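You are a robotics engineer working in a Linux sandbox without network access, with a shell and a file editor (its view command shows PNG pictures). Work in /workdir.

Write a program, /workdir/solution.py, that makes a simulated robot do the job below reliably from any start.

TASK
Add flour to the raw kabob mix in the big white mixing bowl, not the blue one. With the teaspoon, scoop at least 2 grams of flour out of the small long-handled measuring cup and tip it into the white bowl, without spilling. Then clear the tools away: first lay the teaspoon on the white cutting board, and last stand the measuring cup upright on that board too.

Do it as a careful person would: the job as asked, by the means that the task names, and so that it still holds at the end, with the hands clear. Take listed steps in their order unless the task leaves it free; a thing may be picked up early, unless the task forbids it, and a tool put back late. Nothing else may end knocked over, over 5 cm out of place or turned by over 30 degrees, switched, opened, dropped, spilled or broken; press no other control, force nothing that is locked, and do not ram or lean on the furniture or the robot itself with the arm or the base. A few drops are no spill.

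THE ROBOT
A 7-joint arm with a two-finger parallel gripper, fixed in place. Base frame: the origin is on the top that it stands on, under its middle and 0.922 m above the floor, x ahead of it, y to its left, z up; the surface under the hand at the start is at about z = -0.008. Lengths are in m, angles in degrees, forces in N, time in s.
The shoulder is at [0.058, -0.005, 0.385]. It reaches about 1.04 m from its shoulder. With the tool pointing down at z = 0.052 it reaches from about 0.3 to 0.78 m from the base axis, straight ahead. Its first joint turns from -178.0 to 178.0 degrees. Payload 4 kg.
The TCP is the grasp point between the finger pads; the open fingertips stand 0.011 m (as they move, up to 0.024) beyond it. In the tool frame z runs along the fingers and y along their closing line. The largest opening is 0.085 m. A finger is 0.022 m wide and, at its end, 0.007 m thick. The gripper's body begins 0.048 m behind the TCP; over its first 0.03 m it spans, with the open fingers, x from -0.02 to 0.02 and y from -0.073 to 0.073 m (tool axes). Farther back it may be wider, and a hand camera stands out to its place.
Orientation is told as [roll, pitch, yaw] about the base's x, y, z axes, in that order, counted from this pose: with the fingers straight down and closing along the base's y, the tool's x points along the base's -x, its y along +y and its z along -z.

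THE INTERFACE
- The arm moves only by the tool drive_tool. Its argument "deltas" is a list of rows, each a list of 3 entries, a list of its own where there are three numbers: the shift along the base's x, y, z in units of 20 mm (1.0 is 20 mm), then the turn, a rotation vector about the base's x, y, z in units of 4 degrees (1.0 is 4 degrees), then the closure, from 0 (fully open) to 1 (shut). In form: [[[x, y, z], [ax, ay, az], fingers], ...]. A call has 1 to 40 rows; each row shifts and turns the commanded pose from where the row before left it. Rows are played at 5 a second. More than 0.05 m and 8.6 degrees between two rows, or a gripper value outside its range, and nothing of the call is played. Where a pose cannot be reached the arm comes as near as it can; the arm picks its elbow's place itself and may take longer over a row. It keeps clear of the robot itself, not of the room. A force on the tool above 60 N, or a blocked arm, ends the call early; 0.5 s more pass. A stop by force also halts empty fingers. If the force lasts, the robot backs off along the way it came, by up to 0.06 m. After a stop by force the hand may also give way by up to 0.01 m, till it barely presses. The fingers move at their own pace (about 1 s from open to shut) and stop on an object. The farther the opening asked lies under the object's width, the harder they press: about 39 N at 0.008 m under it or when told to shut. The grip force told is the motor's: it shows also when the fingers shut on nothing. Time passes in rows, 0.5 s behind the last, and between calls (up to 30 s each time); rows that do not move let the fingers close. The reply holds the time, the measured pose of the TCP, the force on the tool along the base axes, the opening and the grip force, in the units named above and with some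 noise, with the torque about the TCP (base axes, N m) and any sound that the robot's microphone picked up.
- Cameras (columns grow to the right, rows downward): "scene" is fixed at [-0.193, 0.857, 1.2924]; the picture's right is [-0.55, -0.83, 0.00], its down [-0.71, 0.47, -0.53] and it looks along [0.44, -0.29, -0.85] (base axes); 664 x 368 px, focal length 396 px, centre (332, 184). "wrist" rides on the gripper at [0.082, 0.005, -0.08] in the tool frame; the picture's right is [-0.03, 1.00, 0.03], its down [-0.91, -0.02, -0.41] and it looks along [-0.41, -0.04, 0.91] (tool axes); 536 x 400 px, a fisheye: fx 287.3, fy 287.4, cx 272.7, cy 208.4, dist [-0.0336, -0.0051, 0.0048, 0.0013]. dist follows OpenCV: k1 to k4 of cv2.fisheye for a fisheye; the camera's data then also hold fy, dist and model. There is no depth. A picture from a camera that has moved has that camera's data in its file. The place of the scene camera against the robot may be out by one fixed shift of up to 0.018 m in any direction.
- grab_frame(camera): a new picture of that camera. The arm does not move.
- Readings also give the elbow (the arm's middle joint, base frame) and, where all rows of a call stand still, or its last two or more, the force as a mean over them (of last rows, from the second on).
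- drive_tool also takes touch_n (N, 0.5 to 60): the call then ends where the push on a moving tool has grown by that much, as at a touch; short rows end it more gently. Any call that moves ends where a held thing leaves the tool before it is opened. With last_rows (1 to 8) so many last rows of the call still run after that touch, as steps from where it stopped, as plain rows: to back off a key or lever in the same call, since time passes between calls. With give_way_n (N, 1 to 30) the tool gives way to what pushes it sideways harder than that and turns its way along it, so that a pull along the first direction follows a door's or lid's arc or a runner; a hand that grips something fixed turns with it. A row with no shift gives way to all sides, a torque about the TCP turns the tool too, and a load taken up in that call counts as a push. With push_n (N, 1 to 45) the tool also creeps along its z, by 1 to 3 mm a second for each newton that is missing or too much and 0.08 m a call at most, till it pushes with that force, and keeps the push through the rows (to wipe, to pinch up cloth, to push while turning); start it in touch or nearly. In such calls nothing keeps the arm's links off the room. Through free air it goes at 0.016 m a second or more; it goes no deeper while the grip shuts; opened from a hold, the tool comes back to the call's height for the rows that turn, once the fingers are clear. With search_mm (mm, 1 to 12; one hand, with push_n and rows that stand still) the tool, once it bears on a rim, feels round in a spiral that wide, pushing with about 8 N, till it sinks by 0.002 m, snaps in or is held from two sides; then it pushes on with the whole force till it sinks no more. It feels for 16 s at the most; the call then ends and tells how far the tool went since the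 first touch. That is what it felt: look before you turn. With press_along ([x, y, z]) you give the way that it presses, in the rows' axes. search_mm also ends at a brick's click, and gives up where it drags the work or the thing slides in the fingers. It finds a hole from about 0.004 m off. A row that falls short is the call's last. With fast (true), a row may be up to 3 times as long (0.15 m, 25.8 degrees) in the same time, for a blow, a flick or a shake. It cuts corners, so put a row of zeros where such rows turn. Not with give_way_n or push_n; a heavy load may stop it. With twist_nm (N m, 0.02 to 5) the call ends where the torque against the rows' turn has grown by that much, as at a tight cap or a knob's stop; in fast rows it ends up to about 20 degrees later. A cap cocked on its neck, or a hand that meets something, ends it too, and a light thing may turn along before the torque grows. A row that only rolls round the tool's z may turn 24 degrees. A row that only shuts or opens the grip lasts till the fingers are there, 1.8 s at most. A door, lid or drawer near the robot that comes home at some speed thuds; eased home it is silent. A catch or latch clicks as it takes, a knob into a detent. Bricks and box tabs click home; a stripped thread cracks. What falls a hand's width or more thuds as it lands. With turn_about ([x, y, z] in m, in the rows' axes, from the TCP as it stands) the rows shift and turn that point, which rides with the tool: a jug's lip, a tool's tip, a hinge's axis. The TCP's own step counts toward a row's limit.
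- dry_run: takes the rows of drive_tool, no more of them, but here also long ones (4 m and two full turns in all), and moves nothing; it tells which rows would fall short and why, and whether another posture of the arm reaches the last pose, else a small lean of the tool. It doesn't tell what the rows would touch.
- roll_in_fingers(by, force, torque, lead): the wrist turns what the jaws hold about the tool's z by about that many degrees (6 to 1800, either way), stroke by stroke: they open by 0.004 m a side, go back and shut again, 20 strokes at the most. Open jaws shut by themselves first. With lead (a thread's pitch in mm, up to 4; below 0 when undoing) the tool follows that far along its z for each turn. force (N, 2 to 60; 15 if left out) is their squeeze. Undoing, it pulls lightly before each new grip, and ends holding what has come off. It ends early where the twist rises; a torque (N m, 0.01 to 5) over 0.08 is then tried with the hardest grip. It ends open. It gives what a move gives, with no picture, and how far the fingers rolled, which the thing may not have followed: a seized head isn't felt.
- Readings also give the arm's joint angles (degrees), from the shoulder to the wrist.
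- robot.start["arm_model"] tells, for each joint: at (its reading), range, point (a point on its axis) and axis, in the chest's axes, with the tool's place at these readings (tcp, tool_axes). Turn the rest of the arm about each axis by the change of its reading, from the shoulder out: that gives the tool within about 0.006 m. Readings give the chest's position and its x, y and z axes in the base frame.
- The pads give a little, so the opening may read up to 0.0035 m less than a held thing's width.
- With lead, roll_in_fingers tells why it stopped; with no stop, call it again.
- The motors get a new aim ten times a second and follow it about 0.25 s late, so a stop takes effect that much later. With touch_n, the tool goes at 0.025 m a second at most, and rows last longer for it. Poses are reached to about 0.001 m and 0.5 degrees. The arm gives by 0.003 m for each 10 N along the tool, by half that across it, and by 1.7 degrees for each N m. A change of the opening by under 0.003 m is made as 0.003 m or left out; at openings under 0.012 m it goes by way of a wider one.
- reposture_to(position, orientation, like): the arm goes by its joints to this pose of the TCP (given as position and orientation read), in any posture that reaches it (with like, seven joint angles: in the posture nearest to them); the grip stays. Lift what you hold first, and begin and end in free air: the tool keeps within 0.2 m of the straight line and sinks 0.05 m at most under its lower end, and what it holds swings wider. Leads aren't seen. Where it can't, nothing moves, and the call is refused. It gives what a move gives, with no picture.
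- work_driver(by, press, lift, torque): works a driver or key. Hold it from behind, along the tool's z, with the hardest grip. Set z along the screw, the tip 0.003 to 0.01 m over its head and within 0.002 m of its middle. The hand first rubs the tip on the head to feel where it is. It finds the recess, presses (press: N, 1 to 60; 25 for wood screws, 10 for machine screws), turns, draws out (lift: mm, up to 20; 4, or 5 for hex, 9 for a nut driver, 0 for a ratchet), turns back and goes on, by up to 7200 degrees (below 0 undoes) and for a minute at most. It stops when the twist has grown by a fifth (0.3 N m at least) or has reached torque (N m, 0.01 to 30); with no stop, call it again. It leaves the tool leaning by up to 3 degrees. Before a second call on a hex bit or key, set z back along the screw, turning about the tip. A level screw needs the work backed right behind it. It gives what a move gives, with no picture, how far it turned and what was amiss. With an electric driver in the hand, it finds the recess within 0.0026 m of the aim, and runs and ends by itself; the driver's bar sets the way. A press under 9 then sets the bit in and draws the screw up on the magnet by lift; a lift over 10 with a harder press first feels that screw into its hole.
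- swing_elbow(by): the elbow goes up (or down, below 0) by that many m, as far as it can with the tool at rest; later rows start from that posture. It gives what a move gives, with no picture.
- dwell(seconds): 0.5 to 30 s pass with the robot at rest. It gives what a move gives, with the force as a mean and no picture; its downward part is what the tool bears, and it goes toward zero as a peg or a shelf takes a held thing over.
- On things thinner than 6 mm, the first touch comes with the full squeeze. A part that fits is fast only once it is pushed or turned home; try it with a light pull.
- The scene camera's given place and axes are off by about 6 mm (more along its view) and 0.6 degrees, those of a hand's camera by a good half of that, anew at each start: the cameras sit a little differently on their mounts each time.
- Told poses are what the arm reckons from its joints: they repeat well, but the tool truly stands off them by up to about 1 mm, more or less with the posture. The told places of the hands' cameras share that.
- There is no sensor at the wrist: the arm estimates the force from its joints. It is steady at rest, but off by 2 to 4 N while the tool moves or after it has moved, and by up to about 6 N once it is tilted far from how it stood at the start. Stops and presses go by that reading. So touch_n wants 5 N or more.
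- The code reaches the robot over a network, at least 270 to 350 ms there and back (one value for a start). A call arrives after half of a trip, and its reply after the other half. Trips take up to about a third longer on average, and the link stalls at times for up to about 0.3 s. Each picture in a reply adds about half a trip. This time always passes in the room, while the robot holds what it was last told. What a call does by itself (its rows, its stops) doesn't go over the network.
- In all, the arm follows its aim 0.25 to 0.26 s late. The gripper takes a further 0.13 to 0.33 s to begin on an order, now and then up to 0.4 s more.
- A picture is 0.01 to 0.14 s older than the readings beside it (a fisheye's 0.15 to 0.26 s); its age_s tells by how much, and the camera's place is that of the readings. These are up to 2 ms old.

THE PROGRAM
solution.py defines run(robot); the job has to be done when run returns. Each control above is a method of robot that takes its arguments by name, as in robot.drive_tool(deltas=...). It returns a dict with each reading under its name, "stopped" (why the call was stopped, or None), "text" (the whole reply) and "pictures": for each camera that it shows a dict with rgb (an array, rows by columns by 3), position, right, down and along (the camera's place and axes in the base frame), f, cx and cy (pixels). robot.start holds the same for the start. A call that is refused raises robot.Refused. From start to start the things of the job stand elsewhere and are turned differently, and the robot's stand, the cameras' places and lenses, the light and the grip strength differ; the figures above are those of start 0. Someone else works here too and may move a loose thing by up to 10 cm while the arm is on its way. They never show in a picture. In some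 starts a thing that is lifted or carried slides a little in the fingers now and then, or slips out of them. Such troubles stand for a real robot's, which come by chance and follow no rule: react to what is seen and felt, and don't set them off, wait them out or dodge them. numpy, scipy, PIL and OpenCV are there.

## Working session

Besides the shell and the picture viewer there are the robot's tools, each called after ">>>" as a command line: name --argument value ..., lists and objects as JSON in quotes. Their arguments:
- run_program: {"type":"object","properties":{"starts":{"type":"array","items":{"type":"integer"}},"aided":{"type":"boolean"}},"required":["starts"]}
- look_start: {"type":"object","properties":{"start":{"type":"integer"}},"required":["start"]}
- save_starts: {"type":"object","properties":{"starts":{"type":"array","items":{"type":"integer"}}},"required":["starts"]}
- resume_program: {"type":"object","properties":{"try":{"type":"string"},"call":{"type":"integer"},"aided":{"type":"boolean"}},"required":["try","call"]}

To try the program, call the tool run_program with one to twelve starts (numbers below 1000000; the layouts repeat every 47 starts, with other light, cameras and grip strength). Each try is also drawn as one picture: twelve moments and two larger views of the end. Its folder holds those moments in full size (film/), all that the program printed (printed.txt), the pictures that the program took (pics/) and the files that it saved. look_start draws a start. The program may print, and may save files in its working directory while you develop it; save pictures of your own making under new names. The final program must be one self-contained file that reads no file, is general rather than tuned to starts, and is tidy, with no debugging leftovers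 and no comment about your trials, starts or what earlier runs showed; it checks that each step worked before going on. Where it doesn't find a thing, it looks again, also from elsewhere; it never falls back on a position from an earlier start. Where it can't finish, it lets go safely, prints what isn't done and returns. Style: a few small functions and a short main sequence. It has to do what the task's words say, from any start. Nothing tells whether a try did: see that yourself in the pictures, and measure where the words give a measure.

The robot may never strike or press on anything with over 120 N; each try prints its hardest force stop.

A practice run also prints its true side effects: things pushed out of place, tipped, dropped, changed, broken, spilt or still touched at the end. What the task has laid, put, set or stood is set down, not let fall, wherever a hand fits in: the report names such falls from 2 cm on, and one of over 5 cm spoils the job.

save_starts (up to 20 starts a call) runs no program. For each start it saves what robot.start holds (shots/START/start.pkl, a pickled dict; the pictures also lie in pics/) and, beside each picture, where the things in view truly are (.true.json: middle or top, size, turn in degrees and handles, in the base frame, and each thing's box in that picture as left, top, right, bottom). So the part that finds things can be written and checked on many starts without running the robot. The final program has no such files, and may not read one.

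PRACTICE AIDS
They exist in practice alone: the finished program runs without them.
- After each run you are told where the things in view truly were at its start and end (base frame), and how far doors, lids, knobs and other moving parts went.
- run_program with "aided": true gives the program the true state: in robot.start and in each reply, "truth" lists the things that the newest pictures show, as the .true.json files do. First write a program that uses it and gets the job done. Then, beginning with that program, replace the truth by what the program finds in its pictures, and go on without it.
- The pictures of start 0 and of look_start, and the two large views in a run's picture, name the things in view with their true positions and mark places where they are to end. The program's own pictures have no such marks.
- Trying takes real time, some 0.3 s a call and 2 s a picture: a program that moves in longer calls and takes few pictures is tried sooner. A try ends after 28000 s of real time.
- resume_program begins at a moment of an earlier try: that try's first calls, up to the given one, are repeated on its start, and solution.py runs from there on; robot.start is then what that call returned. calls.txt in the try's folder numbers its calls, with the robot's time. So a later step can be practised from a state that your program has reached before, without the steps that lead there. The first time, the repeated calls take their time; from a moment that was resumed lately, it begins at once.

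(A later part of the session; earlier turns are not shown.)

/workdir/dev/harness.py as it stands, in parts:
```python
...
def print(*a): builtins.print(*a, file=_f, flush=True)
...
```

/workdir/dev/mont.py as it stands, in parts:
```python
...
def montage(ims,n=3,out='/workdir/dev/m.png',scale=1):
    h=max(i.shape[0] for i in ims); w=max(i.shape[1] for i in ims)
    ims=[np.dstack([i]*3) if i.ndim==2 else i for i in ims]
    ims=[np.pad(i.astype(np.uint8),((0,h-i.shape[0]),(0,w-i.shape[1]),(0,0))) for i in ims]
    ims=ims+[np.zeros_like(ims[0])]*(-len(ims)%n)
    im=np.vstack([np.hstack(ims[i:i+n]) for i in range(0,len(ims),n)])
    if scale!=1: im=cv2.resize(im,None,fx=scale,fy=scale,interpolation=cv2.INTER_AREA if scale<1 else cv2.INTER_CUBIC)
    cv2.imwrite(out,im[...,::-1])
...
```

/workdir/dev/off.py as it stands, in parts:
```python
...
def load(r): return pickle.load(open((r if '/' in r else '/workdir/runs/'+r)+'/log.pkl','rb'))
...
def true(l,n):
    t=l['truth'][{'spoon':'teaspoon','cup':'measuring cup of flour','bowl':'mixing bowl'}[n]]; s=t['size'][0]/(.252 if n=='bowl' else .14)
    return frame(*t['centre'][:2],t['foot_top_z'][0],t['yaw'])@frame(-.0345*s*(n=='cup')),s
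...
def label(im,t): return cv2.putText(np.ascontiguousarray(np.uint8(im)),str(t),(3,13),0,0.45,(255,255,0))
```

```bash
cd /workdir && cat dev/p4.py
```

```text
# ---------------------------------------------------------------- the job

GRAMS = 3.5
BOARD_TOP = frame(z=0.011)
APPROACH = frame(z=np.array([0.05, 0]))
# Where the counter is looked at (board axes), from how far, and with what turn, lean and tilt of the camera.
SURVEY = [(0.08, -0.02, 0.42, 70, -10, 0), (0.36, -0.04, 0.33, 45, 0, 22), (0.42, -0.22, 0.33, 30, 15, -22),
          (0.70, -0.12, 0.40, 0, -10, -10), (0.52, -0.02, 0.33, -30, -25, 0), (0.45, -0.16, 0.33, -55, 0, 22)]
# The spoon's tip through the cup: mm ahead of the cup's axis, mm over its foot, and the spoon's pitch.
SCOOP = np.array([[-3, 62, 58], [-4, 25, 60], [-3, 4, 60], [10, 4, 49], [23, 4, 39], [26, 15, 30], [28, 30, 17],
                  [28, 48, 2], [20, 66, -5]])


class Thing:
    """A thing's outline, the headings and the blur at which to look for it, and its frame and size once found."""

    def __init__(self, name, shape, headings, blur):
        self.name, self.shape, self.headings, self.blur = name, shape, headings, blur
        self.at, self.size = None, 1.0

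    def points(self):
        return apply(self.at, np.concatenate(self.shape) * self.size)


def spoon_grips(lean, roll=0, heading=0):
    """Hand frames, in the spoon's axes, that pinch the handle with the fingertips' rear corners on the counter."""
    return frame(-0.009, 0, 0, heading, 0, roll) @ frame(-0.011, pitch=-lean) @ frame(0.011, 0, 0.0235)


class Job:
    def __init__(self, robot):
        self.robot, self.arm = robot, Arm(robot)
        self.spoon = Thing("teaspoon", SPOON, range(0, 360, 3), 0.75)
        self.cup = Thing("measuring cup", CUP, range(0, 360, 3), 1.0)
        self.bowl = Thing("white bowl", BOWL, [0], 2.5)
        self.arm.obstacles = [self.cup, self.bowl]
        self.eye, = apply(inv(self.arm.hand), [robot.start["pictures"]["wrist"]["position"]])
        self.mount, self.held, self.hold, self.grams = np.eye(4), None, None, 0.0

    # Looking

    def snap(self, load_hidden=True):
        hidden = self.arm.outline()
        if self.held:
            self.held.at = self.arm.hand @ inv(self.hold)
            if load_hidden:
                hidden.append(np.concatenate([self.held.points() + 0.006 * unit(angle) for angle in range(0, 360, 90)]))
        return View(self.robot.grab_frame(camera="wrist")["pictures"]["wrist"], self.mount, hidden)

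    def look_at(self, place, distance=0.32, turn=0, lean=0, tilt=0):
        """A view of the place, from as near to that side as the hand can get."""
        turns, leans, tilts = choices(range(-120, 121, 15), range(-30, 31, 5), (0, -15, 15))
        hands = (frame(*place[:3, 3], self.arm.outward(place), lean + leans, tilt + tilts)
                 @ frame(0, 0, distance, turn + turns, -12) @ frame(*-self.eye))
        self.arm.travel(hands[self.arm.best(hands, abs(turns) * 0.0002 + np.hypot(leans, tilts) * 0.001), 0])
        return self.snap()

    def scan(self):
        return [self.look_at(self.arm.counter @ frame(x, y), *how) for x, y, *how in SURVEY]

    def survey(self):
        """Finds the board, learns the counter's height and the camera's mount, and finds the things beside the board."""
        for swing in (0, 20, -40):
            if swing:
                self.arm.drive(frame(heading=swing) @ self.arm.aim)
            scene = View(self.robot.grab_frame(camera="scene")["pictures"]["scene"])
            board = find_board([scene, self.snap()] if swing else [scene], (frame(), (-1.2, 1.2), (-1.2, 1.2)))
            if board is not None:
                break
        else:
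            raise Trouble("the cutting board is not to be seen")
        self.arm.counter = board
        views = self.scan()
        self.mount, height = calibrate(views, grid(board, (0.24, 0.7), (-0.4, 0.15), 0.001))
        for view in views:
            view.camera = view.told @ self.mount
        closer = find_board(views[:1], (board @ frame(z=height) @ BOARD_TOP, (-0.4, 0.4), (-0.4, 0.4)))
        self.arm.counter = board @ frame(z=height) if closer is None else closer @ inv(BOARD_TOP)
        for thing in (self.bowl, self.cup, self.spoon):
            if not self.spot(thing, views):
                self.seek(thing)

    def spot(self, thing, views):
        """Searches the views for the thing on the counter. Returns whether it is there."""
        zone = self.arm.counter, (0.15, 1.0 if thing is self.bowl else 0.75), (-0.5, 0.25)
        guesses = [at for at in search(views, thing.shape, zone, thing.headings, thing.blur) if (inv(zone[0]) @ at)[0, 3] > 0.22]
        spread = np.array([0.002, 0.002, 0, 2 * (thing is not self.bowl), 0, 0, 0.012]) * max(thing.blur, 1)
        found = [fit(views, thing.shape, at, 1.0, spread, [thing.blur]) for at in guesses]
        score, at, size = max(found, key=lambda result: result[0], default=(0, None, None))
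        if score > 0.2:
            thing.at, thing.size = at, size
        return score > 0.2

    def check(self, thing, view):
        """Whether the thing is seen about where it is thought to be. If so, its frame is made more exact."""
        spread = np.array([0.003, 0.003, 0, 2 * (thing is self.spoon), 0, 0, 0]) * max(thing.blur, 1)
        shape = thing.shape[:2] if thing is self.cup else thing.shape
        score, at, _ = fit([view], shape, thing.at, thing.size, spread, [2.5, max(thing.blur, 1)])
        if score > 0.15:
            thing.at = at
        return score > 0.15

    def insist(self, thing):
        if not self.check(thing, self.snap()):
            raise Trouble(f"the {thing.name} is not where it was")

    def seek(self, thing):
        """Looks for the thing from three sides of its last place, and then all over the counter."""
        if thing.at is not None:
            last = frame(*thing.at[:2, 3], self.arm.counter[2, 3], self.arm.outward(thing.at))
            if self.spot(thing, [self.look_at(last @ frame(y=0.08 * side), 0.36, 30 * side, 0, 15 * side) for side in (1, 0, -1)]):
                return
        if not self.spot(thing, self.scan()):
            raise Trouble(f"the {thing.name} is not to be seen")

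    def sight(self, *things):
        """Makes sure from above that one thing, or two side by side, are still there, and seeks what is not."""
        middle = np.mean([thing.at for thing in things], 0)
        middle[2, 3] = self.arm.counter[2, 3]
        apart = things[-1].at[:3, 3] - things[0].at[:3, 3]
        turn = wrap(2 * (bearing(apart) + 90 - self.arm.outward(middle))) / 2 if len(things) > 1 else 0
        view = self.look_at(middle, 0.32 + 0.15 * norm(apart), turn)
        for thing in things:
            if not self.check(thing, view):
                self.seek(thing)

    def check_hold(self):
        """Sees how the spoon sits in the fingers now."""
        self.check_gap()
        view = self.snap(load_hidden=False)
        score, at, _ = fit([view], SPOON, self.spoon.at, self.spoon.size, [0.005, 0.001, 0.0007, 1, 1.5, 2, 0], [2.5, 1.0])
        if score > 0.12:
            self.spoon.at, self.hold = at, inv(at) @ self.arm.hand

    def see_board(self):
        top = self.arm.counter @ BOARD_TOP
        return Board(top, [self.look_at(top @ frame(x, -0.07), 0.34, -15) for x in (0.1, -0.08)])

    # Taking and putting down

    def check_gap(self):
        if self.arm.gap < 0.002:
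            raise Trouble("the fingers are empty")

    def reach_for(self, thing, grip):
        """Brings the open hand over the thing, looks again, and returns the hand frame for the grip."""
        self.arm.travel(APPROACH[0] @ thing.at @ grip)
        self.insist(thing)
        return thing.at @ grip

    def lift(self, thing):
        """Shuts the fingers on the thing, if it is still between them, and lifts it."""
        self.insist(thing)
        self.arm.grip(0)
        self.check_gap()
        hold = inv(thing.at) @ self.arm.hand
        self.held, self.hold = thing, hold @ frame(y=inv(hold)[1, 3])
        self.arm.obstacles = [other for other in (self.cup, self.bowl) if other is not thing]
        self.arm.drive(APPROACH[0] @ self.arm.aim, shift=0.008)
        self.check_gap()

    def let_go(self):
        self.arm.grip(self.arm.gap + 0.014)
        self.held, self.arm.obstacles = None, [self.cup, self.bowl]

    def put_down(self, place, board=None):
        """Sets the held thing down by feel, draws the fingers up and sees that it stays there."""
        thing, hand = self.held, place @ self.hold
        self.arm.travel(APPROACH[0] @ hand)
        self.check_gap()
        if board and not board.is_unchanged(self.snap()):
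            raise Trouble("the board is not as it was")
        self.arm.drive(frame(z=0.025) @ hand, shift=0.012)
        self.arm.lower(hand)
        self.let_go()
        thing.at = place
        self.arm.drive(APPROACH[0] @ hand, shift=0.012)
        self.arm.grip(OPEN)
        self.insist(thing)

    def pinch_spoon(self, grips, cost):
        hand = self.reach_for(self.spoon, grips[self.arm.best(APPROACH @ self.spoon.at @ grips, cost), 0])
        self.arm.grip(0.024)
        self.arm.drive(frame(z=0.018) @ hand, shift=0.012)
        if self.arm.lower(hand) > 0.004:
            raise Trouble("the fingers came down on something")
        self.arm.drive(frame(z=0.0007) @ self.arm.aim)
        self.lift(self.spoon)

    def turn_spoon(self):
        """Lays the held spoon on a clear part of the counter, so that it can be taken from behind."""
        x, y, heading = choices(np.arange(0.3, 0.6, 0.03), np.arange(-0.09, 0.1, 0.03), range(0, 360, 15))
        places = self.arm.counter @ frame(x, y, 0, heading)
        ends = apply(places[:, 0], [[along, 0, 0] for along in np.linspace(-0.07, 0.07, 5)])
        others = np.r_[self.cup.points(), self.bowl.points()]
        local = apply(inv(self.arm.counter), ends)
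        clear = np.min([norm((ends[:, :, None] - others)[..., :2], axis=-1).min(-1) - 0.02, local[..., 0] - 0.24, local[..., 1] + 0.16], (0, 2))
        ways = np.concatenate([APPROACH @ places @ self.hold, APPROACH @ places @ spoon_grips(32)], 1)
        cost = 0.03 * norm(places[:, 0, :3, 3] - self.spoon.at[:3, 3], axis=1) - 2 * np.minimum(clear, 0.03)
        self.put_down(places[self.arm.best(ways, cost), 0])

    def take_spoon(self):
        """Takes the spoon from behind with a leaning hand or, where the arm cannot do that, in any way."""
        self.sight(self.spoon)
        lean, roll = choices((28, 32, 36, 40), (0, -4, 4))
        if self.arm.room(APPROACH @ self.spoon.at @ spoon_grips(lean, roll)).min(1).max() > 0.002:
            self.pinch_spoon(spoon_grips(lean, roll), abs(lean - 32) * 0.001 + abs(roll) * 0.003)
        else:
            lean, roll, heading = choices((5, 15, 25, 35), (0, -6, 6, -12, 12), (0, 180))
            self.pinch_spoon(spoon_grips(lean, roll, heading), lean * 0.001 + abs(roll) * 0.003)

    def spoon_is_well_held(self):
        off = self.hold @ inv(spoon_grips(32))
        return abs(off[0, 3]) < 0.012 and abs(off[:3, :3] - np.eye(3)).max() < 0.25

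    # Spooning

    def tip(self):
        """The hand's frame in the axes of the spoon's tip."""
        return frame(-0.07 * self.spoon.size, 0, -0.011) @ self.hold

    def scoop(self):
        """Draws the spoon through the flour and lifts it out level."""
        arm = self.arm
        turn, roll, swing = choices(range(-140, 141, 10), (0, 8, 16, 24), (0, 25))
        x, z, pitch = (np.interp(np.linspace(0, 8, 33), range(9), column) for column in SCOOP.T)
        steep, side = np.clip(pitch / 35, 0, 1), np.sign(turn)
        tips = (frame(heading=arm.outward(self.cup.at) - bearing(self.cup.at[:, 0]) + turn - side * swing * (1 - steep))
                @ frame(x * self.cup.size / 1000, 0, z / 1000, 0, pitch) @ frame(z=-0.003, roll=-side * roll * steep) @ frame(z=0.003))
        tips = tips[arm.best(self.cup.at @ tips[:, ::4] @ self.tip(), roll * 0.0015 + swing * 0.0002)]
        arm.travel(self.cup.at @ tips[0] @ self.tip())
        self.check_hold()
        if not self.spoon_is_well_held():
            raise Trouble("the spoon has slid in the fingers")
        self.insist(self.cup)
        hands = self.cup.at @ tips @ self.tip()
        if arm.drive(*hands[:5], shift=0.005, touch_n=8):
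            raise Trouble("the spoon met something")
        arm.drive(*hands[5:], shift=0.005, turn=2.5)

    def way_to_pour(self):
        """Hand frames that carry the level spoon over the bowl, and those that then tip it."""
        arm, out = self.arm, self.arm.outward(self.bowl.at)
        turn, roll, swing, short = choices(range(-140, 141, 20), (0, 30, -30, 60, -60), (0, 40, -40, 80, -80), (0, 0.03))
        share = np.linspace(0, 1, 9)
        height = np.interp(share, [0, 0.25, 0.6, 1], [0.165, 0.15, 0.105, 0.095])
        pour = (frame(*self.bowl.at[:3, 3], out)
                @ frame(-short, 0, height, turn + swing * share, share * (83 - roll ** 2 / 225) - 5, roll * share) @ self.tip())
        raised = frame(z=pour[0, 0, 2, 3] - arm.aim[2, 3]) @ arm.aim
        carry = arm.between(raised, pour[:, 0], 6)
        cost = abs(roll) * 0.0002 + abs(swing) * 0.0001 + short * 0.3 + abs(arm.wrist(pour[:, :1]) - arm.wrist(raised))[..., 3] * 0.0001
        pour = pour[arm.best(np.concatenate([carry, pour], 1), cost)]
        return [raised, pour[0]], pour

    def pour(self):
        """Carries the flour to the bowl and tips it in. Returns the grams that left the spoon there."""
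        for _ in range(4):
            carry, pour = self.way_to_pour()
            self.arm.drive(*carry, shift=0.014, turn=4)
            self.check_gap()
            view = self.snap()
            if self.check(self.bowl, view):
                break
            if not self.spot(self.bowl, [view]):
                self.seek(self.bowl)
        else:
            raise Trouble("the bowl does not stay in its place")
        full = self.heap_colours(view)
        self.arm.drive(*pour[1:], shift=0.012, turn=5)
        self.arm.drive(*pour[-2::-1])
        self.check_gap()
        return weigh(full, self.heap_colours(self.snap()))

    def heap_colours(self, view):
        return view.colours(grid(self.spoon.at @ frame(z=0.016), (0.015, 0.08), (-0.018, 0.018), 0.0005))[0]

    # The steps

    def add_flour(self):
        for _ in range(10):
            if not self.held:
                self.take_spoon()
            elif not self.spoon_is_well_held():
                self.turn_spoon()
            else:
                self.sight(self.cup, self.bowl)
                self.scoop()
                self.grams += self.pour()
            if self.grams >= GRAMS:
                return
        raise Trouble("the spoon brings up too little")

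    def lay_spoon(self):
        """Lays the spoon on bare board, toward the far end, which leaves the near end to the cup."""
        if not self.held:
            self.take_spoon()
        board = self.see_board()
        x, y, heading = choices(np.arange(-0.18, 0.14, 0.01), np.arange(-0.14, 0, 0.01), range(0, 360, 10))
        places = board.top @ frame(x, y, 0, heading)
        with_fingers = np.r_[np.concatenate(SPOON)[::4], [[-0.015, 0.02, 0], [-0.015, -0.02, 0]]]
        clear = board.depth(board.bare, apply(places[:, 0], with_fingers)).min(1)
        cost = 0.1 * x[:, 0] - 3 * np.minimum(clear, 0.022)
        places, cost = places[clear > 0], cost[clear > 0]
        self.put_down(places[self.arm.best(APPROACH @ places @ self.hold, cost), 0], board)

    def plan_cup(self, board, grips):
        """The grip and the place on the board that leave most room round the cup's foot, its handle and the fingers."""
        x, y, heading = choices(np.arange(-0.14, 0.14, 0.02), np.arange(-0.14, -0.06, 0.006), range(0, 360, 15))
        places = board.top @ frame(x, y, 0, heading)
        clear = (board.depth(board.bare, apply(places[:, 0], [[0, 0, 0], [0.06, 0, 0], [0.095, 0, 0]])) - [0.03, 0.005, 0]).min(1)
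        places, clear = places[clear > 0], clear[clear > 0]
        spot, grip = np.indices((len(places), len(grips))).reshape(2, -1)
        hands = places[spot] @ grips[grip]
        fingers = board.depth(board.open, apply(hands[:, 0], [[0, 0.042, -0.01], [0, -0.042, -0.01]])).min(1) - 0.006
        cost = 0.05 * norm(hands[:, 0, :2, 2], axis=1) - 3 * np.minimum(clear[spot], 0.018) - 2 * np.minimum(fingers, 0.012)
        best = self.arm.best(np.concatenate([self.cup.at @ grips[grip], hands], 1), cost)
        return grips[grip[best], 0], places[spot[best], 0]

    def stand_cup(self):
        board = self.see_board()
        if self.held:
            _, place = self.plan_cup(board, self.hold[None, None])
        else:
            self.sight(self.cup)
            side, heading, lean = choices((0, 180), (0, -22, 22, -45, 45), range(-24, 25, 6))
            grip, place = self.plan_cup(board, frame(0, 0, 0.035, side + heading, lean))
            hand = self.reach_for(self.cup, grip)
            if self.arm.drive(frame(z=0.04) @ hand, hand, shift=0.005, touch_n=8):
                raise Trouble("the fingers came down on something")
            self.lift(self.cup)
        self.put_down(place, board)
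        self.arm.rise()

    def recover(self):
        if self.arm.counter is not None and (not self.held or self.arm.gap < 0.002):
            self.snap()
            self.let_go()
            self.arm.rise()
            self.arm.grip(OPEN)


def run(robot):
    job = Job(robot)
    steps = {"finding the things": job.survey, "adding the flour": job.add_flour,
             "laying the teaspoon on the board": job.lay_spoon, "standing the cup on the board": job.stand_cup}
    for number, step in enumerate(steps.values()):
        for attempt in range(6):
            try:
                if attempt:
                    job.recover()
                step()
                break
            except Trouble as trouble:
                print("Trouble:", trouble)
        else:
            print("Not done:", ", ".join(list(steps)[number:]))
            return
```

```bash
cd /workdir && cat dev/harness.py dev/off.py dev/sm.sh dev/tb.py
```

```text
# ---- development harness
import builtins, pickle, time, traceback, sys
np.set_printoptions(precision=3, suppress=True, linewidth=200)
_f = open('dbg.txt', 'w'); _log = []; _T = {}; _J = []; _last = []
_N = {'teaspoon': 'teaspoon', 'measuring cup': 'measuring cup of flour', 'white bowl': 'mixing bowl'}
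def print(*a): builtins.print(*a, file=_f, flush=True)
def _true(thing):
    t = _T.get(_N[thing.name])
    if t is None: return None, 1
    s = t['size'][0] / (.252 if 'bowl' in thing.name else .14)
    return frame(*t['centre'][:2], t['foot_top_z'][0], t['yaw']) @ frame(-.0345 * s * ('cup' in thing.name)), s
def _err(thing):
    F, s = _true(thing)
    if thing.at is None: return None
    if F is None: return (inv(_J[0].arm.counter) @ thing.at)[:2, 3], round(float(thing.size), 3)
    e = inv(F) @ thing.at
    return (e[:3, 3] * 1000).round(1).tolist(), round(float(bearing(e[:, 0])), 1), round(float(thing.size - s), 3)
def _wrap(owner, name, after):
    f = getattr(owner, name) if owner else globals()[name]
    def g(*a, **k):
        r = f(*a, **k); q = after(r, *a, **k)
        return r if q is None else q
    setattr(owner, name, g) if owner else globals().__setitem__(name, g)
def _stack(): return [s.name for s in traceback.extract_stack() if hasattr(Job, s.name) and s.name != 'snap']
def _snap(v, j, **k):
    _J[:] = [j]; st = _stack()
    _log.append(dict(tag='/'.join(st[-3:]), stack=st, pic=v.picture, hand=j.arm.hand, gap=j.arm.gap, truth=dict(_T), mount=j.mount, counter=j.arm.counter, clear=np.packbits(v.clear > 0),
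                     held=j.held and j.held.name, hold=j.hold, est={t.name: (t.at, t.size) for t in (j.spoon, j.cup, j.bowl)}))
    print('#%d' % (len(_log) - 1), _log[-1]['tag'], j.arm.reading['time_s'], np.round(j.arm.reading['joint angles']).astype(int), j.arm.gap)
def _seen(what):
    def after(r, j, thing, *a, **k):
        print('   ', what, thing.name, bool(r), np.round(sorted(_last)[::-1][:3], 2), _err(thing)); _last.clear()
        F, s = _true(thing)
        if OVERRIDE and F is not None and (not r or norm((inv(F) @ thing.at)[:2, 3]) > 0.008):
            far = thing.at is None or norm((inv(F) @ thing.at)[:2, 3]) > 0.012
            if what == 'check' and far:
                if r: print('    !!! FALSE YES')
                return False
            print('    !!! OVERRIDE'); thing.at, thing.size = F, s
            return True
    return after
def _hold(r, j):
    t = _T.get('teaspoon'); off = j.hold @ inv(spoon_grips(32))
    print('    hold', np.round(_last, 2), (off[:3, 3] * 1000).round(1), Rotation.from_matrix(off[:3, :3]).as_euler('ZYX', degrees=True).round(1),
          t and ((apply(inv(j.spoon.at), [t['centre']])[0] - [0, 0, .007]) * 1000).round(1), t and round(t['tilt'] - np.degrees(np.arccos(j.spoon.at[2, 2])), 1)); _last.clear()
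_wrap(Job, 'snap', _snap); _wrap(Job, 'spot', _seen('spot')); _wrap(Job, 'check', _seen('check')); _wrap(Job, 'check_hold', _hold)
_wrap(None, 'fit', lambda r, *a, **k: _last.append(float(r[0])))
_wrap(None, 'calibrate', lambda r, *a: print('    calib', (r[0][:3, 3] * 1000).round(1), round(r[1], 4), _T and _T['cutting board']['foot_top_z'][0]))
_wrap(None, 'weigh', lambda r, *a: print('    weigh', round(float(r), 2)))
_wrap(Board, 'is_unchanged', lambda r, b, v: print('    unchanged', round((plain(v, b.points)[1] & b.bare).sum() / max(1, (plain(v, b.points)[0] & b.bare).sum()), 2), b.bare.sum()))
_wrap(Arm, 'lower', lambda r, *a: print('    lower', round(r * 1000, 1)))
_wrap(Arm, 'best', lambda r, a, ways, *b, **k: None if _stack()[-1] == 'look_at' else print('    best', _stack()[-1], 'room', int(a.room(ways[r]).min() * 1000), a.posture(ways[r])[0][4:, [0, -1]].T.round().tolist()))
_wrap(Job, 'survey', lambda r, j: print('    board', _T and ((apply(inv(j.arm.counter), [_T['cutting board']['centre']])[0] * 1000).round(), round(float(bearing(j.arm.counter[:, 0])) - _T['cutting board']['yaw'], 1))))
class _Robot:
    def __init__(s, r): s.r = r; s.start = r.start; s.Refused = r.Refused; s.note(r.start)
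    def note(s, r): _T.update({t['name']: t for t in r.get('truth') or [] if t['name'] in (*_N.values(), 'cutting board')})
    def __getattr__(s, n):
        def g(**k):
            try: r = getattr(s.r, n)(**k)
            except s.Refused as e: print('    REFUSED', n, e); raise
            s.note(r)
            if r.get('stopped') and 'as was asked' not in r['stopped']: print('    STOPPED', n, r['stopped'], r.get('joint angles'))
            for l in r['text'].split('\n'):
                if 'reach' in l or 'sound' in l or 'hear' in l: print('    TEXT', n, l[:200], r.get('joint angles'))
            return r
        return g
_run = run
def run(robot):
    try: _run(_Robot(robot))
    except Exception: print(traceback.format_exc()); builtins.print('EXCEPTION')
    finally:
        pickle.dump(_log, open('log.pkl', 'wb')); print('END', _J and _J[0].arm.reading['time_s'], _J and _J[0].grams)
exec(open('/workdir/dev/p1.py').read()+open('/workdir/dev/p2.py').read()+open('/workdir/dev/p3.py').read()+open('/workdir/dev/p4.py').read())
import pickle,glob,sys,time
np.set_printoptions(precision=3,suppress=True,linewidth=200)
from mont import montage
def load(r): return pickle.load(open((r if '/' in r else '/workdir/runs/'+r)+'/log.pkl','rb'))
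def view(l,mount=None):
    v=View(l['pic'],l['mount'] if mount is None else mount); v.clear=np.float32(np.unpackbits(l['clear']).reshape(v.clear.shape)); return v
def true(l,n):
    t=l['truth'][{'spoon':'teaspoon','cup':'measuring cup of flour','bowl':'mixing bowl'}[n]]; s=t['size'][0]/(.252 if n=='bowl' else .14)
    return frame(*t['centre'][:2],t['foot_top_z'][0],t['yaw'])@frame(-.0345*s*(n=='cup')),s
def draw(v,pts,k=1,im=None,col=(0,255,0)):
    im=cv2.resize(v.picture['rgb'],None,fx=k,fy=k,interpolation=cv2.INTER_CUBIC) if im is None else im
    for p in v.project(pts): cv2.circle(im,tuple(int(round((c+.5)*k-.5)) for c in p),1 if k>1 else 0,col,-1)
    return im
def label(im,t): return cv2.putText(np.ascontiguousarray(np.uint8(im)),str(t),(3,13),0,0.45,(255,255,0))
#!/bin/bash
# short summary of dbg logs
for d in /workdir/runs/$1; do echo "== $(basename $d) $(grep -e END $d/dbg.txt | cut -c1-16) w:$(grep weigh $d/dbg.txt | awk '{printf " %s",$2}') low:$(grep lower $d/dbg.txt | awk '{printf " %s",$2}') unch:$(grep unchanged $d/dbg.txt | awk '{printf " %s",$2}') z:$(grep calib $d/dbg.txt | sed 's/.*\]//')"; awk '/^#/{h=$1" "$2} /Trouble|Not done|STOPPED|REFUSED|TEXT|!!!|Error|False|File/{print "  ",h,substr($0,1,170)}' $d/dbg.txt; done
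from off import *
ims=[]
for r in sorted(glob.glob('../runs/'+sys.argv[1])):
    L=load(r); I=[i for i,l in enumerate(L) if 'free_board' in l['stack'] or 'see_board' in l['stack']]
    for i in I[::2]:
        V=[view(l) for l in L[i:i+2]]; b=Board(L[i]['counter']@BOARD_TOP,V)
        im=V[1].colours(b.points)[0]; im[b.bare^ndimage.binary_erosion(b.bare)]=(0,0,255)
        ims.append(label(im,r[8:]))
montage(ims,6,scale=1.1)
```

```bash
cd /workdir && cat runs/013_start13/dbg.txt | cut -c1-200 | head -90; cat dev/mont.py; ls runs/013_start13 runs/013_start13/film
```

```text
#0 survey/scan/look_at 3.1 [ 55  46  -3  57 -12  66  86] 0.0853
#1 survey/scan/look_at 7.3 [ 18  57  -3  61 -30  70  83] 0.0853
#2 survey/scan/look_at 12.6 [57 38  1 87 15 63 11] 0.0853
#3 survey/scan/look_at 16.5 [ 30  26   1 104  27  34 -35] 0.0853
#4 survey/scan/look_at 22.8 [  46   34    5  115   77    8 -115] 0.0853
#5 survey/scan/look_at 29.1 [ 25  34  -1  96 -17  48 -32] 0.0853
    calib [2.8 1.3 0.3] -0.0023 -0.002
    spot white bowl True [0.42 0.09] ([-0.5, 1.0, -0.3], -172.0, 0.001)
    spot measuring cup True [0.51 0.17 0.14] ([-0.7, -0.8, -0.3], 0.1, 0.003)
    spot teaspoon True [0.24] ([-0.7, 0.7, -0.3], 0.1, -0.0)
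    board (array([5., 6., 6.]), -1.0)
#6 take_spoon/sight/look_at 42.3 [ 43  18  -2 130   2  21  -2] 0.0853
    check teaspoon True [0.15] ([-1.5, -2.5, -0.3], 3.4, -0.0)
    best pinch_spoon room 19 [[-3.0, 11.0, 11.0], [-9.0, 4.0, 16.0]]
#7 pinch_spoon/reach_for/insist 46.5 [ 43  45   0 118  -1  12   9] 0.0853
    check teaspoon True [0.42] ([-1.3, 0.4, -0.3], 0.2, -0.0)
    lower 1.1
#8 pinch_spoon/lift/insist 55.2 [ 44  52   0 118  -2   5   7] 0.0237
    check teaspoon True [0.45] ([-1.1, 0.4, -0.3], -0.1, -0.0)
    best turn_spoon room 17 [[-5.0, 51.0, 124.0], [-24.0, 83.0, 139.0]]
    STOPPED drive_tool stopped in row 4: the held thing left the tool; the commanded pose is now the measured one [44.3, 31.1, 0.8, 116.2, -1.4, 27.8, 6.0]
Trouble: stopped in row 4: the held thing left the tool; the commanded pose is now the measured one
#9 recover 61.8 [ 44  31   1 116  -1  28   6] 0.0
#10 take_spoon/sight/look_at 69.3 [ 44  18  -1 130   1  21   0] 0.0853
    check teaspoon False [0.05] ([32.6, 6.7, 153.1], 5.9, -0.0)
#11 sight/seek/look_at 75.2 [ 20  25  -2 115 -31  47  85] 0.0853
#12 sight/seek/look_at 81.0 [ 45  12   1 126  -1  30   2] 0.0853
#13 sight/seek/look_at 86.8 [ 67  25   1 114  32  47 -83] 0.0853
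    spot teaspoon True [0.31 0.28 0.27] ([-0.9, -1.0, 4.7], 0.0, -0.001)
    best pinch_spoon room 19 [[2.0, 6.0, -4.0], [-7.0, -2.0, 5.0]]
#14 pinch_spoon/reach_for/insist 97.9 [ 42  44   0 125   2   7  -2] 0.0853
    check teaspoon True [0.28] ([-0.8, 0.0, 4.7], -2.6, -0.001)
    lower 1.1
#15 pinch_spoon/lift/insist 106.5 [ 44  52   0 124   0  -1  -4] 0.0244
    check teaspoon True [0.31] ([-1.6, 0.5, 4.7], -2.3, -0.001)
    best turn_spoon room 17 [[7.0, 46.0, -101.0], [34.0, 62.0, -132.0]]
    lower -0.0
#16 turn_spoon/put_down/insist 133.3 [ 49  59   3  75   3  46 -98] 0.0853
    check teaspoon True [0.38] ([-2.1, -1.3, 4.7], 0.2, -0.001)
#17 take_spoon/sight/look_at 141.7 [ 43  33  -2 100   1  35   0] 0.0853
    check teaspoon True [0.28] ([-2.9, 1.4, 4.7], 0.8, -0.001)
    best pinch_spoon room 17 [[35.0, 62.0, -128.0], [36.0, 60.0, -131.0]]
#18 pinch_spoon/reach_for/insist 151.2 [  64   67    4   66   31   61 -126] 0.0853
    check teaspoon True [0.38] ([-0.8, -0.2, 4.7], -0.1, -0.001)
    lower 1.0
#19 pinch_spoon/lift/insist 159.7 [  63   72    4   64   32   59 -128] 0.0237
    check teaspoon True [0.31] ([-0.9, -0.9, 4.7], 0.2, -0.001)
#20 add_flour/sight/look_at 177.5 [  3  24  -3 108 -13  42  63] 0.0073
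    check measuring cup True [0.46] ([-2.4, -1.4, -0.3], 0.1, 0.003)
    check white bowl True [0.51] ([0.2, 0.4, -0.3], -172.0, 0.001)
    best scoop room 7 [[-45.0, 38.0, -48.0], [32.0, 61.0, -153.0]]
#21 add_flour/scoop/check_hold 187.0 [ 14  41  -3 112 -42  37 -50] 0.0073
    hold [0.26] [0.  1.5 1.8] [-2.6 -0.1 -1.8] [1.1 3.2 0.4] 2.8
#22 add_flour/scoop/insist 187.0 [ 14  41  -3 112 -42  37 -50] 0.0073
    check measuring cup True [0.58] ([-1.1, -0.9, -0.3], 0.1, 0.003)
    best way_to_pour room 14 [[28.0, 74.0, -143.0], [-85.0, 41.0, -45.0]]
#23 add_flour/pour 208.7 [  42   77   49   34  -14   96 -112] 0.0029
    check white bowl True [0.54] ([0.7, 1.2, -0.3], -172.0, 0.001)
#24 add_flour/pour 222.2 [  42   76   47   34  -12   96 -112] 0.0029
    weigh 0.0
#25 add_flour/sight/look_at 234.5 [  4  24  -2 108 -14  41  63] 0.0029
    check measuring cup True [0.41] ([-2.0, -0.8, -0.3], 0.1, 0.003)
    check white bowl True [0.51] ([-0.2, 0.5, -0.3], -172.0, 0.001)
    best scoop room 9 [[-41.0, 42.0, -54.0], [30.0, 64.0, -150.0]]
#26 add_flour/scoop/check_hold 244.1 [ 15  42  -2 108 -39  41 -55] 0.0029
    hold [0.05] [0.  1.5 1.8] [-2.6 -0.1 -1.8] [1.2 6.  1.9] 38.1
#27 add_flour/scoop/insist 244.1 [ 15  42  -2 108 -39  41 -55] 0.0029
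    check measuring cup True [0.54] ([-1.4, -0.6, -0.3], 0.1, 0.003)
    best way_to_pour room 14 [[28.0, 74.0, -143.0], [-85.0, 41.0, -45.0]]
#28 add_flour/pour 265.9 [  42   76   48   35  -14   95 -112] 0.0029
    check white bowl True [0.54] ([0.8, 0.8, -0.3], -172.0, 0.001)
#29 add_flour/pour 279.5 [  42   76   46   35  -12   95 -113] 0.0029
    weigh 0.0
#30 add_flour/sight/look_at 291.8 [  4  24  -1 108 -14  42  64] 0.0029
    check measuring cup True [0.44] ([-2.2, -1.4, -0.3], 1.1, 0.003)
    check white bowl True [0.51] ([-0.1, -0.1, -0.3], -172.0, 0.001)
    best scoop room 10 [[-40.0, 42.0, -54.0], [30.0, 65.0, -150.0]]
#31 add_flour/scoop/check_hold 301.5 [ 15  42  -2 107 -38  42 -56] 0.0029
    hold [0.05] [0.  1.5 1.8] [-2.6 -0.1 -1.8] [2.3 5.3 2.3] 38.0
#32 add_flour/scoop/insist 301.5 [ 15  42  -2 107 -38  42 -56] 0.0029
    check measuring cup True [0.55] ([-0.8, -0.7, -0.3], 1.1, 0.003)
    best way_to_pour room 18 [[31.0, 70.0, -142.0], [-85.0, 41.0, -45.0]]
#33 add_flour/pour 322.5 [ 63  57  46  91   0  42 -88] 0.0029
    check white bowl True [0.55] ([0.2, 1.5, -0.3], -172.0, 0.001)
#34 add_flour/pour 339.3 [ 62  56  44  91   3  42 -90] 0.0029
    weigh 0.04
#35 add_flour/sight/look_at 349.8 [  4  24  -1 108 -14  41  63] 0.0029
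    check measuring cup True [0.43] ([-2.2, -1.9, -0.3], 5.1, 0.003)
    check white bowl True [0.51] ([0.1, 0.4, -0.3], -172.0, 0.001)
    best scoop room 10 [[-40.0, 42.0, -55.0], [30.0, 65.0, -150.0]]
import sys,pickle,numpy as np,cv2
def montage(ims,n=3,out='/workdir/dev/m.png',scale=1):
    h=max(i.shape[0] for i in ims); w=max(i.shape[1] for i in ims)
    ims=[np.dstack([i]*3) if i.ndim==2 else i for i in ims]
    ims=[np.pad(i.astype(np.uint8),((0,h-i.shape[0]),(0,w-i.shape[1]),(0,0))) for i in ims]
    ims=ims+[np.zeros_like(ims[0])]*(-len(ims)%n)
    im=np.vstack([np.hstack(ims[i:i+n]) for i in range(0,len(ims),n)])
    if scale!=1: im=cv2.resize(im,None,fx=scale,fy=scale,interpolation=cv2.INTER_AREA if scale<1 else cv2.INTER_CUBIC)
    cv2.imwrite(out,im[...,::-1])
if __name__=='__main__':
    L=pickle.load(open(sys.argv[1]+'/log.pkl','rb'))
    if len(sys.argv)>2 and sys.argv[2]: L=eval('L['+sys.argv[2]+']') if ':' in sys.argv[2] else [l for l in L if l['tag'].startswith(tuple(sys.argv[2].split(',')))]
    ims=[cv2.putText(l['pic']['rgb'].copy(),l['tag'],(5,15),0,0.5,(255,255,0)) for l in L]
    montage(ims,int(sys.argv[3]) if len(sys.argv)>3 else 3,scale=float(sys.argv[4]) if len(sys.argv)>4 else 1)
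runs/013_start13:
calls.txt
dbg.txt
film
film.png
log.pkl
pics
printed.txt
solution.py

runs/013_start13/film:
00_0s.png
01_22s.png
02_67s.png
03_96s.png
04_149s.png
05_200s.png
06_300s.png
07_380s.png
08_533s.png
09_660s.png
10_858s.png
11_910s.png
```

View /workdir/start0/pics/000_scene.png

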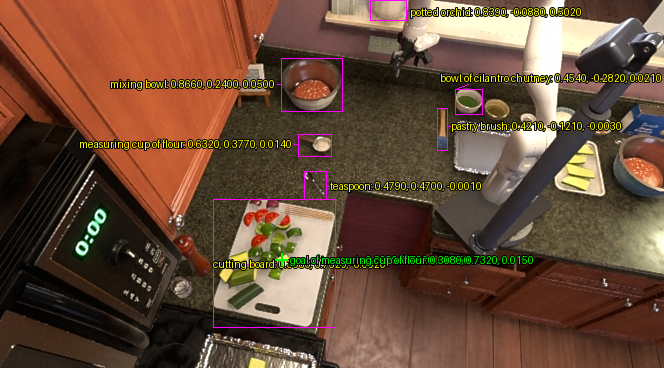

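```bash
cd /workdir/dev && cat > t9.py <<'E'
from off import *
L=load('013_start13')
ims=[]
for i in (7,8,9,14,15,18,19,21,23):
    l=L[i]; t=l['truth']['teaspoon']; print(i,t['centre'],t['size'],t['foot_top_z'],t.get('tilt'),t['yaw'])
    ims.append(label(l['pic']['rgb'].copy(),i))
montage(ims,3)
E
python3 t9.py
```

```text
7 [0.366, 0.297, 0.005] [0.14, 0.029, 0.014] [-0.002, 0.012] 0 48.0
8 [0.366, 0.297, 0.005] [0.14, 0.029, 0.014] [-0.002, 0.012] 0 48.0
9 [0.345, 0.269, 0.005] [0.14, 0.029, 0.014] [-0.007, 0.017] 18 42.0
14 [0.345, 0.269, 0.005] [0.14, 0.029, 0.014] [-0.007, 0.017] 18 42.0
15 [0.345, 0.269, 0.005] [0.14, 0.029, 0.014] [-0.007, 0.017] 18 42.0
18 [0.482, 0.409, 0.005] [0.14, 0.029, 0.014] [-0.007, 0.017] 18 -46.0
19 [0.482, 0.409, 0.005] [0.14, 0.029, 0.014] [-0.007, 0.017] 18 -46.0
21 [0.416, 0.25, 0.116] [0.14, 0.029, 0.014] [0.051, 0.182] 61 -66.0
23 [0.643, 0.153, 0.154] [0.14, 0.029, 0.014] [0.131, 0.178] 89 -84.0
```

View /workdir/dev/m.png

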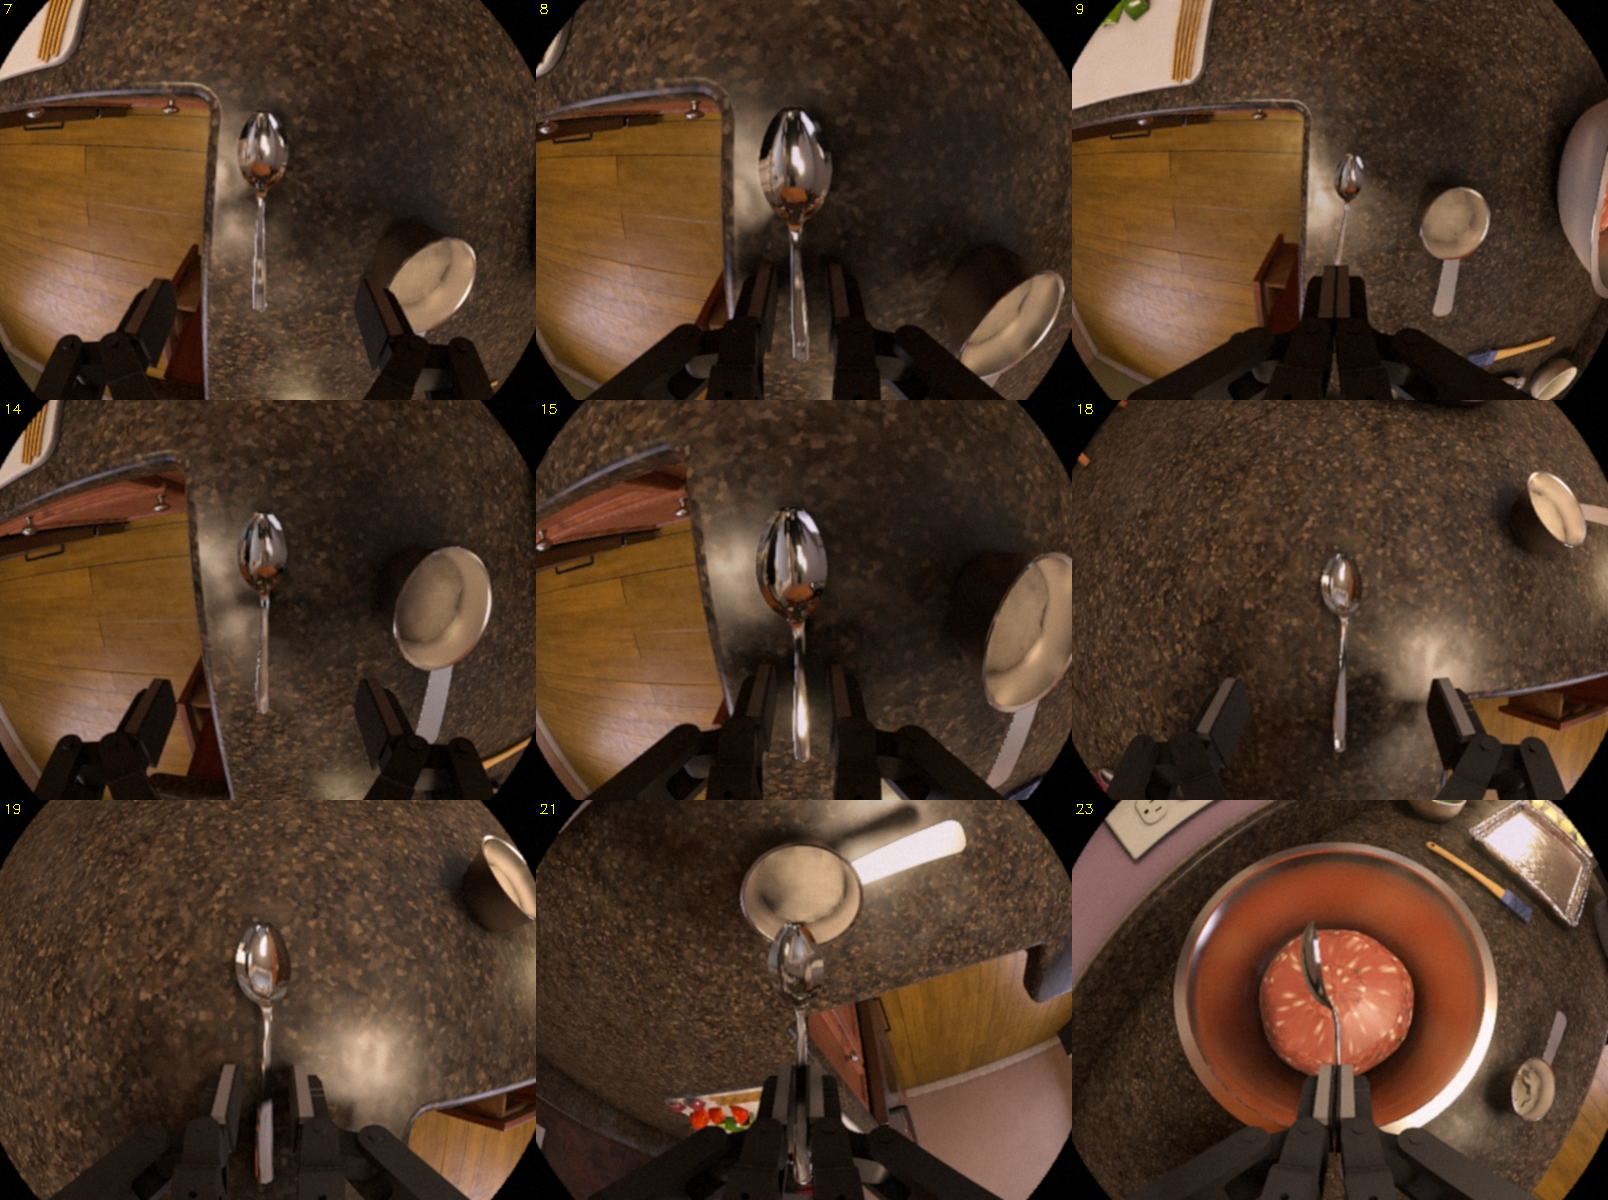

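```bash
cd /workdir && cut -c1-220 runs/013_start1/dbg.txt | sed -n 7,45p; echo; cut -c1-260 runs/013_start27/dbg.txt | head -12; cat runs/013_start27/calls.txt | cut -c1-300 | head; python3 - <<'E'
import json,glob
for s in range(36):
    for f in glob.glob(f'shots/{s}/pics/*scene*.true.json'):
        T=json.load(open(f)); T=T if isinstance(T,list) else T.get('things',T)
        for t in T:
            if t['name']=='teaspoon': print(s,t.get('tilt'),end='; ')
E
```

```text
    calib [4.4 3.  4. ] -0.0096 -0.01
    spot white bowl True [0.27 0.1  0.08] ([-0.2, 1.1, 0.4], 129.0, -0.002)
    spot measuring cup True [0.5  0.12] ([-0.3, -1.1, 0.4], 0.1, 0.007)
    spot teaspoon True [0.28] ([-1.3, -0.1, 0.4], 0.9, 0.016)
    board (array([ 8., -1.,  6.]), -1.0)
#6 take_spoon/sight/look_at 43.3 [51 61  0 42 -1 65  1] 0.0851
    check teaspoon True [0.28] ([-0.1, -0.0, 0.4], 0.9, 0.016)
    best pinch_spoon room 19 [[-8.0, 34.0, 16.0], [-9.0, 31.0, 17.0]]
#7 pinch_spoon/reach_for/insist 47.8 [49 72 -2 49 -5 34 15] 0.0851
    check teaspoon False [-0.01] ([-89.0, 1.8, 0.4], 0.9, 0.016)
Trouble: the teaspoon is not where it was
#8 recover 47.8 [49 72 -2 49 -5 34 15] 0.0851
#9 take_spoon/sight/look_at 55.3 [51 60  0 43  0 64  1] 0.0851
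    check teaspoon False [0.01] ([-89.0, 1.8, 0.4], 0.9, 0.016)
#10 sight/seek/look_at 59.7 [ 39  63   0  38 -27  72  55] 0.0851
#11 sight/seek/look_at 63.9 [51 59  0 39 -1 70  1] 0.0851
#12 sight/seek/look_at 68.2 [ 64  61   2  42  24  69 -54] 0.0851
    spot teaspoon True [0.39 0.2 ] ([-1.9, -0.3, 0.4], 0.3, 0.015)
    best pinch_spoon room 19 [[-1.0, 62.0, 10.0], [-1.0, 58.0, 10.0]]
#13 pinch_spoon/reach_for/insist 78.0 [50 74 -1 39  0 61  9] 0.0851
    check teaspoon True [0.24] ([1.9, 1.2, 0.4], 2.2, 0.015)
    lower 0.8
#14 pinch_spoon/lift/insist 86.8 [50 78 -2 40  1 57 12] 0.0239
    check teaspoon True [0.26] ([-1.3, 1.1, 0.4], 1.5, 0.015)
Trouble: the hand has no room
Trouble: the hand has no room
Trouble: the hand has no room
Trouble: the hand has no room
Trouble: the hand has no room
Not done: adding the flour, laying the teaspoon on the board, standing the cup on the board
END 91.9 0.0

#0 survey/scan/look_at 4.7 [ 64  27   0  93 -17  43  63] 0.0853
    STOPPED reposture_to the arm was blocked; the commanded pose is now the measured one [47.3, 32.9, -1.6, 93.7, -21.3, 52.2, 77.6]
Trouble: the arm was blocked; the commanded pose is now the measured one
#1 recover 7.3 [ 47  33  -2  94 -21  52  78] 0.0853
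#2 survey/scan/look_at 13.0 [ 63  27  -1  93 -16  44  62] 0.0853
    STOPPED reposture_to the arm was blocked (forearm on something outside); the commanded pose is now the measured one [47.5, 32.9, -1.4, 93.6, -20.8, 52.2, 77.2]
Trouble: the arm was blocked (forearm on something outside); the commanded pose is now the measured one
#3 recover 15.6 [ 48  33  -1  94 -21  52  77] 0.0853
#4 survey/scan/look_at 21.3 [ 63  27   0  93 -16  43  61] 0.0853
    STOPPED reposture_to the arm was blocked (forearm on something outside); the commanded pose is now the measured one [47.4, 32.9, -1.6, 93.6, -20.5, 51.8, 76.5]
Trouble: the arm was blocked (forearm on something outside); the commanded pose is now the measured one
#5 recover 24.0 [ 47  33  -2  94 -20  52  76] 0.0853
1 0.2 s grab_frame
2 4.7 s reposture_to
3 5.0 s grab_frame
4 7.3 s reposture_to
5 7.6 s grab_frame
6 9.0 s drive_tool
7 10.3 s drive_tool
8 10.6 s grab_frame
9 13.0 s reposture_to
10 13.3 s grab_frame
0 0; 1 0; 2 0; 3 0; 4 0; 5 0; 6 0; 7 0; 8 0; 9 0; 10 0; 11 0; 12 0; 13 0; 14 0; 15 0; 16 0; 17 0; 18 0; 19 0; 20 0; 21 0; 22 0; 23 0; 24 0; 25 0; 26 0; 27 0; 28 0; 29 0; 30 0; 31 0; 32 0; 33 0; 34 0; 35 0; 
```

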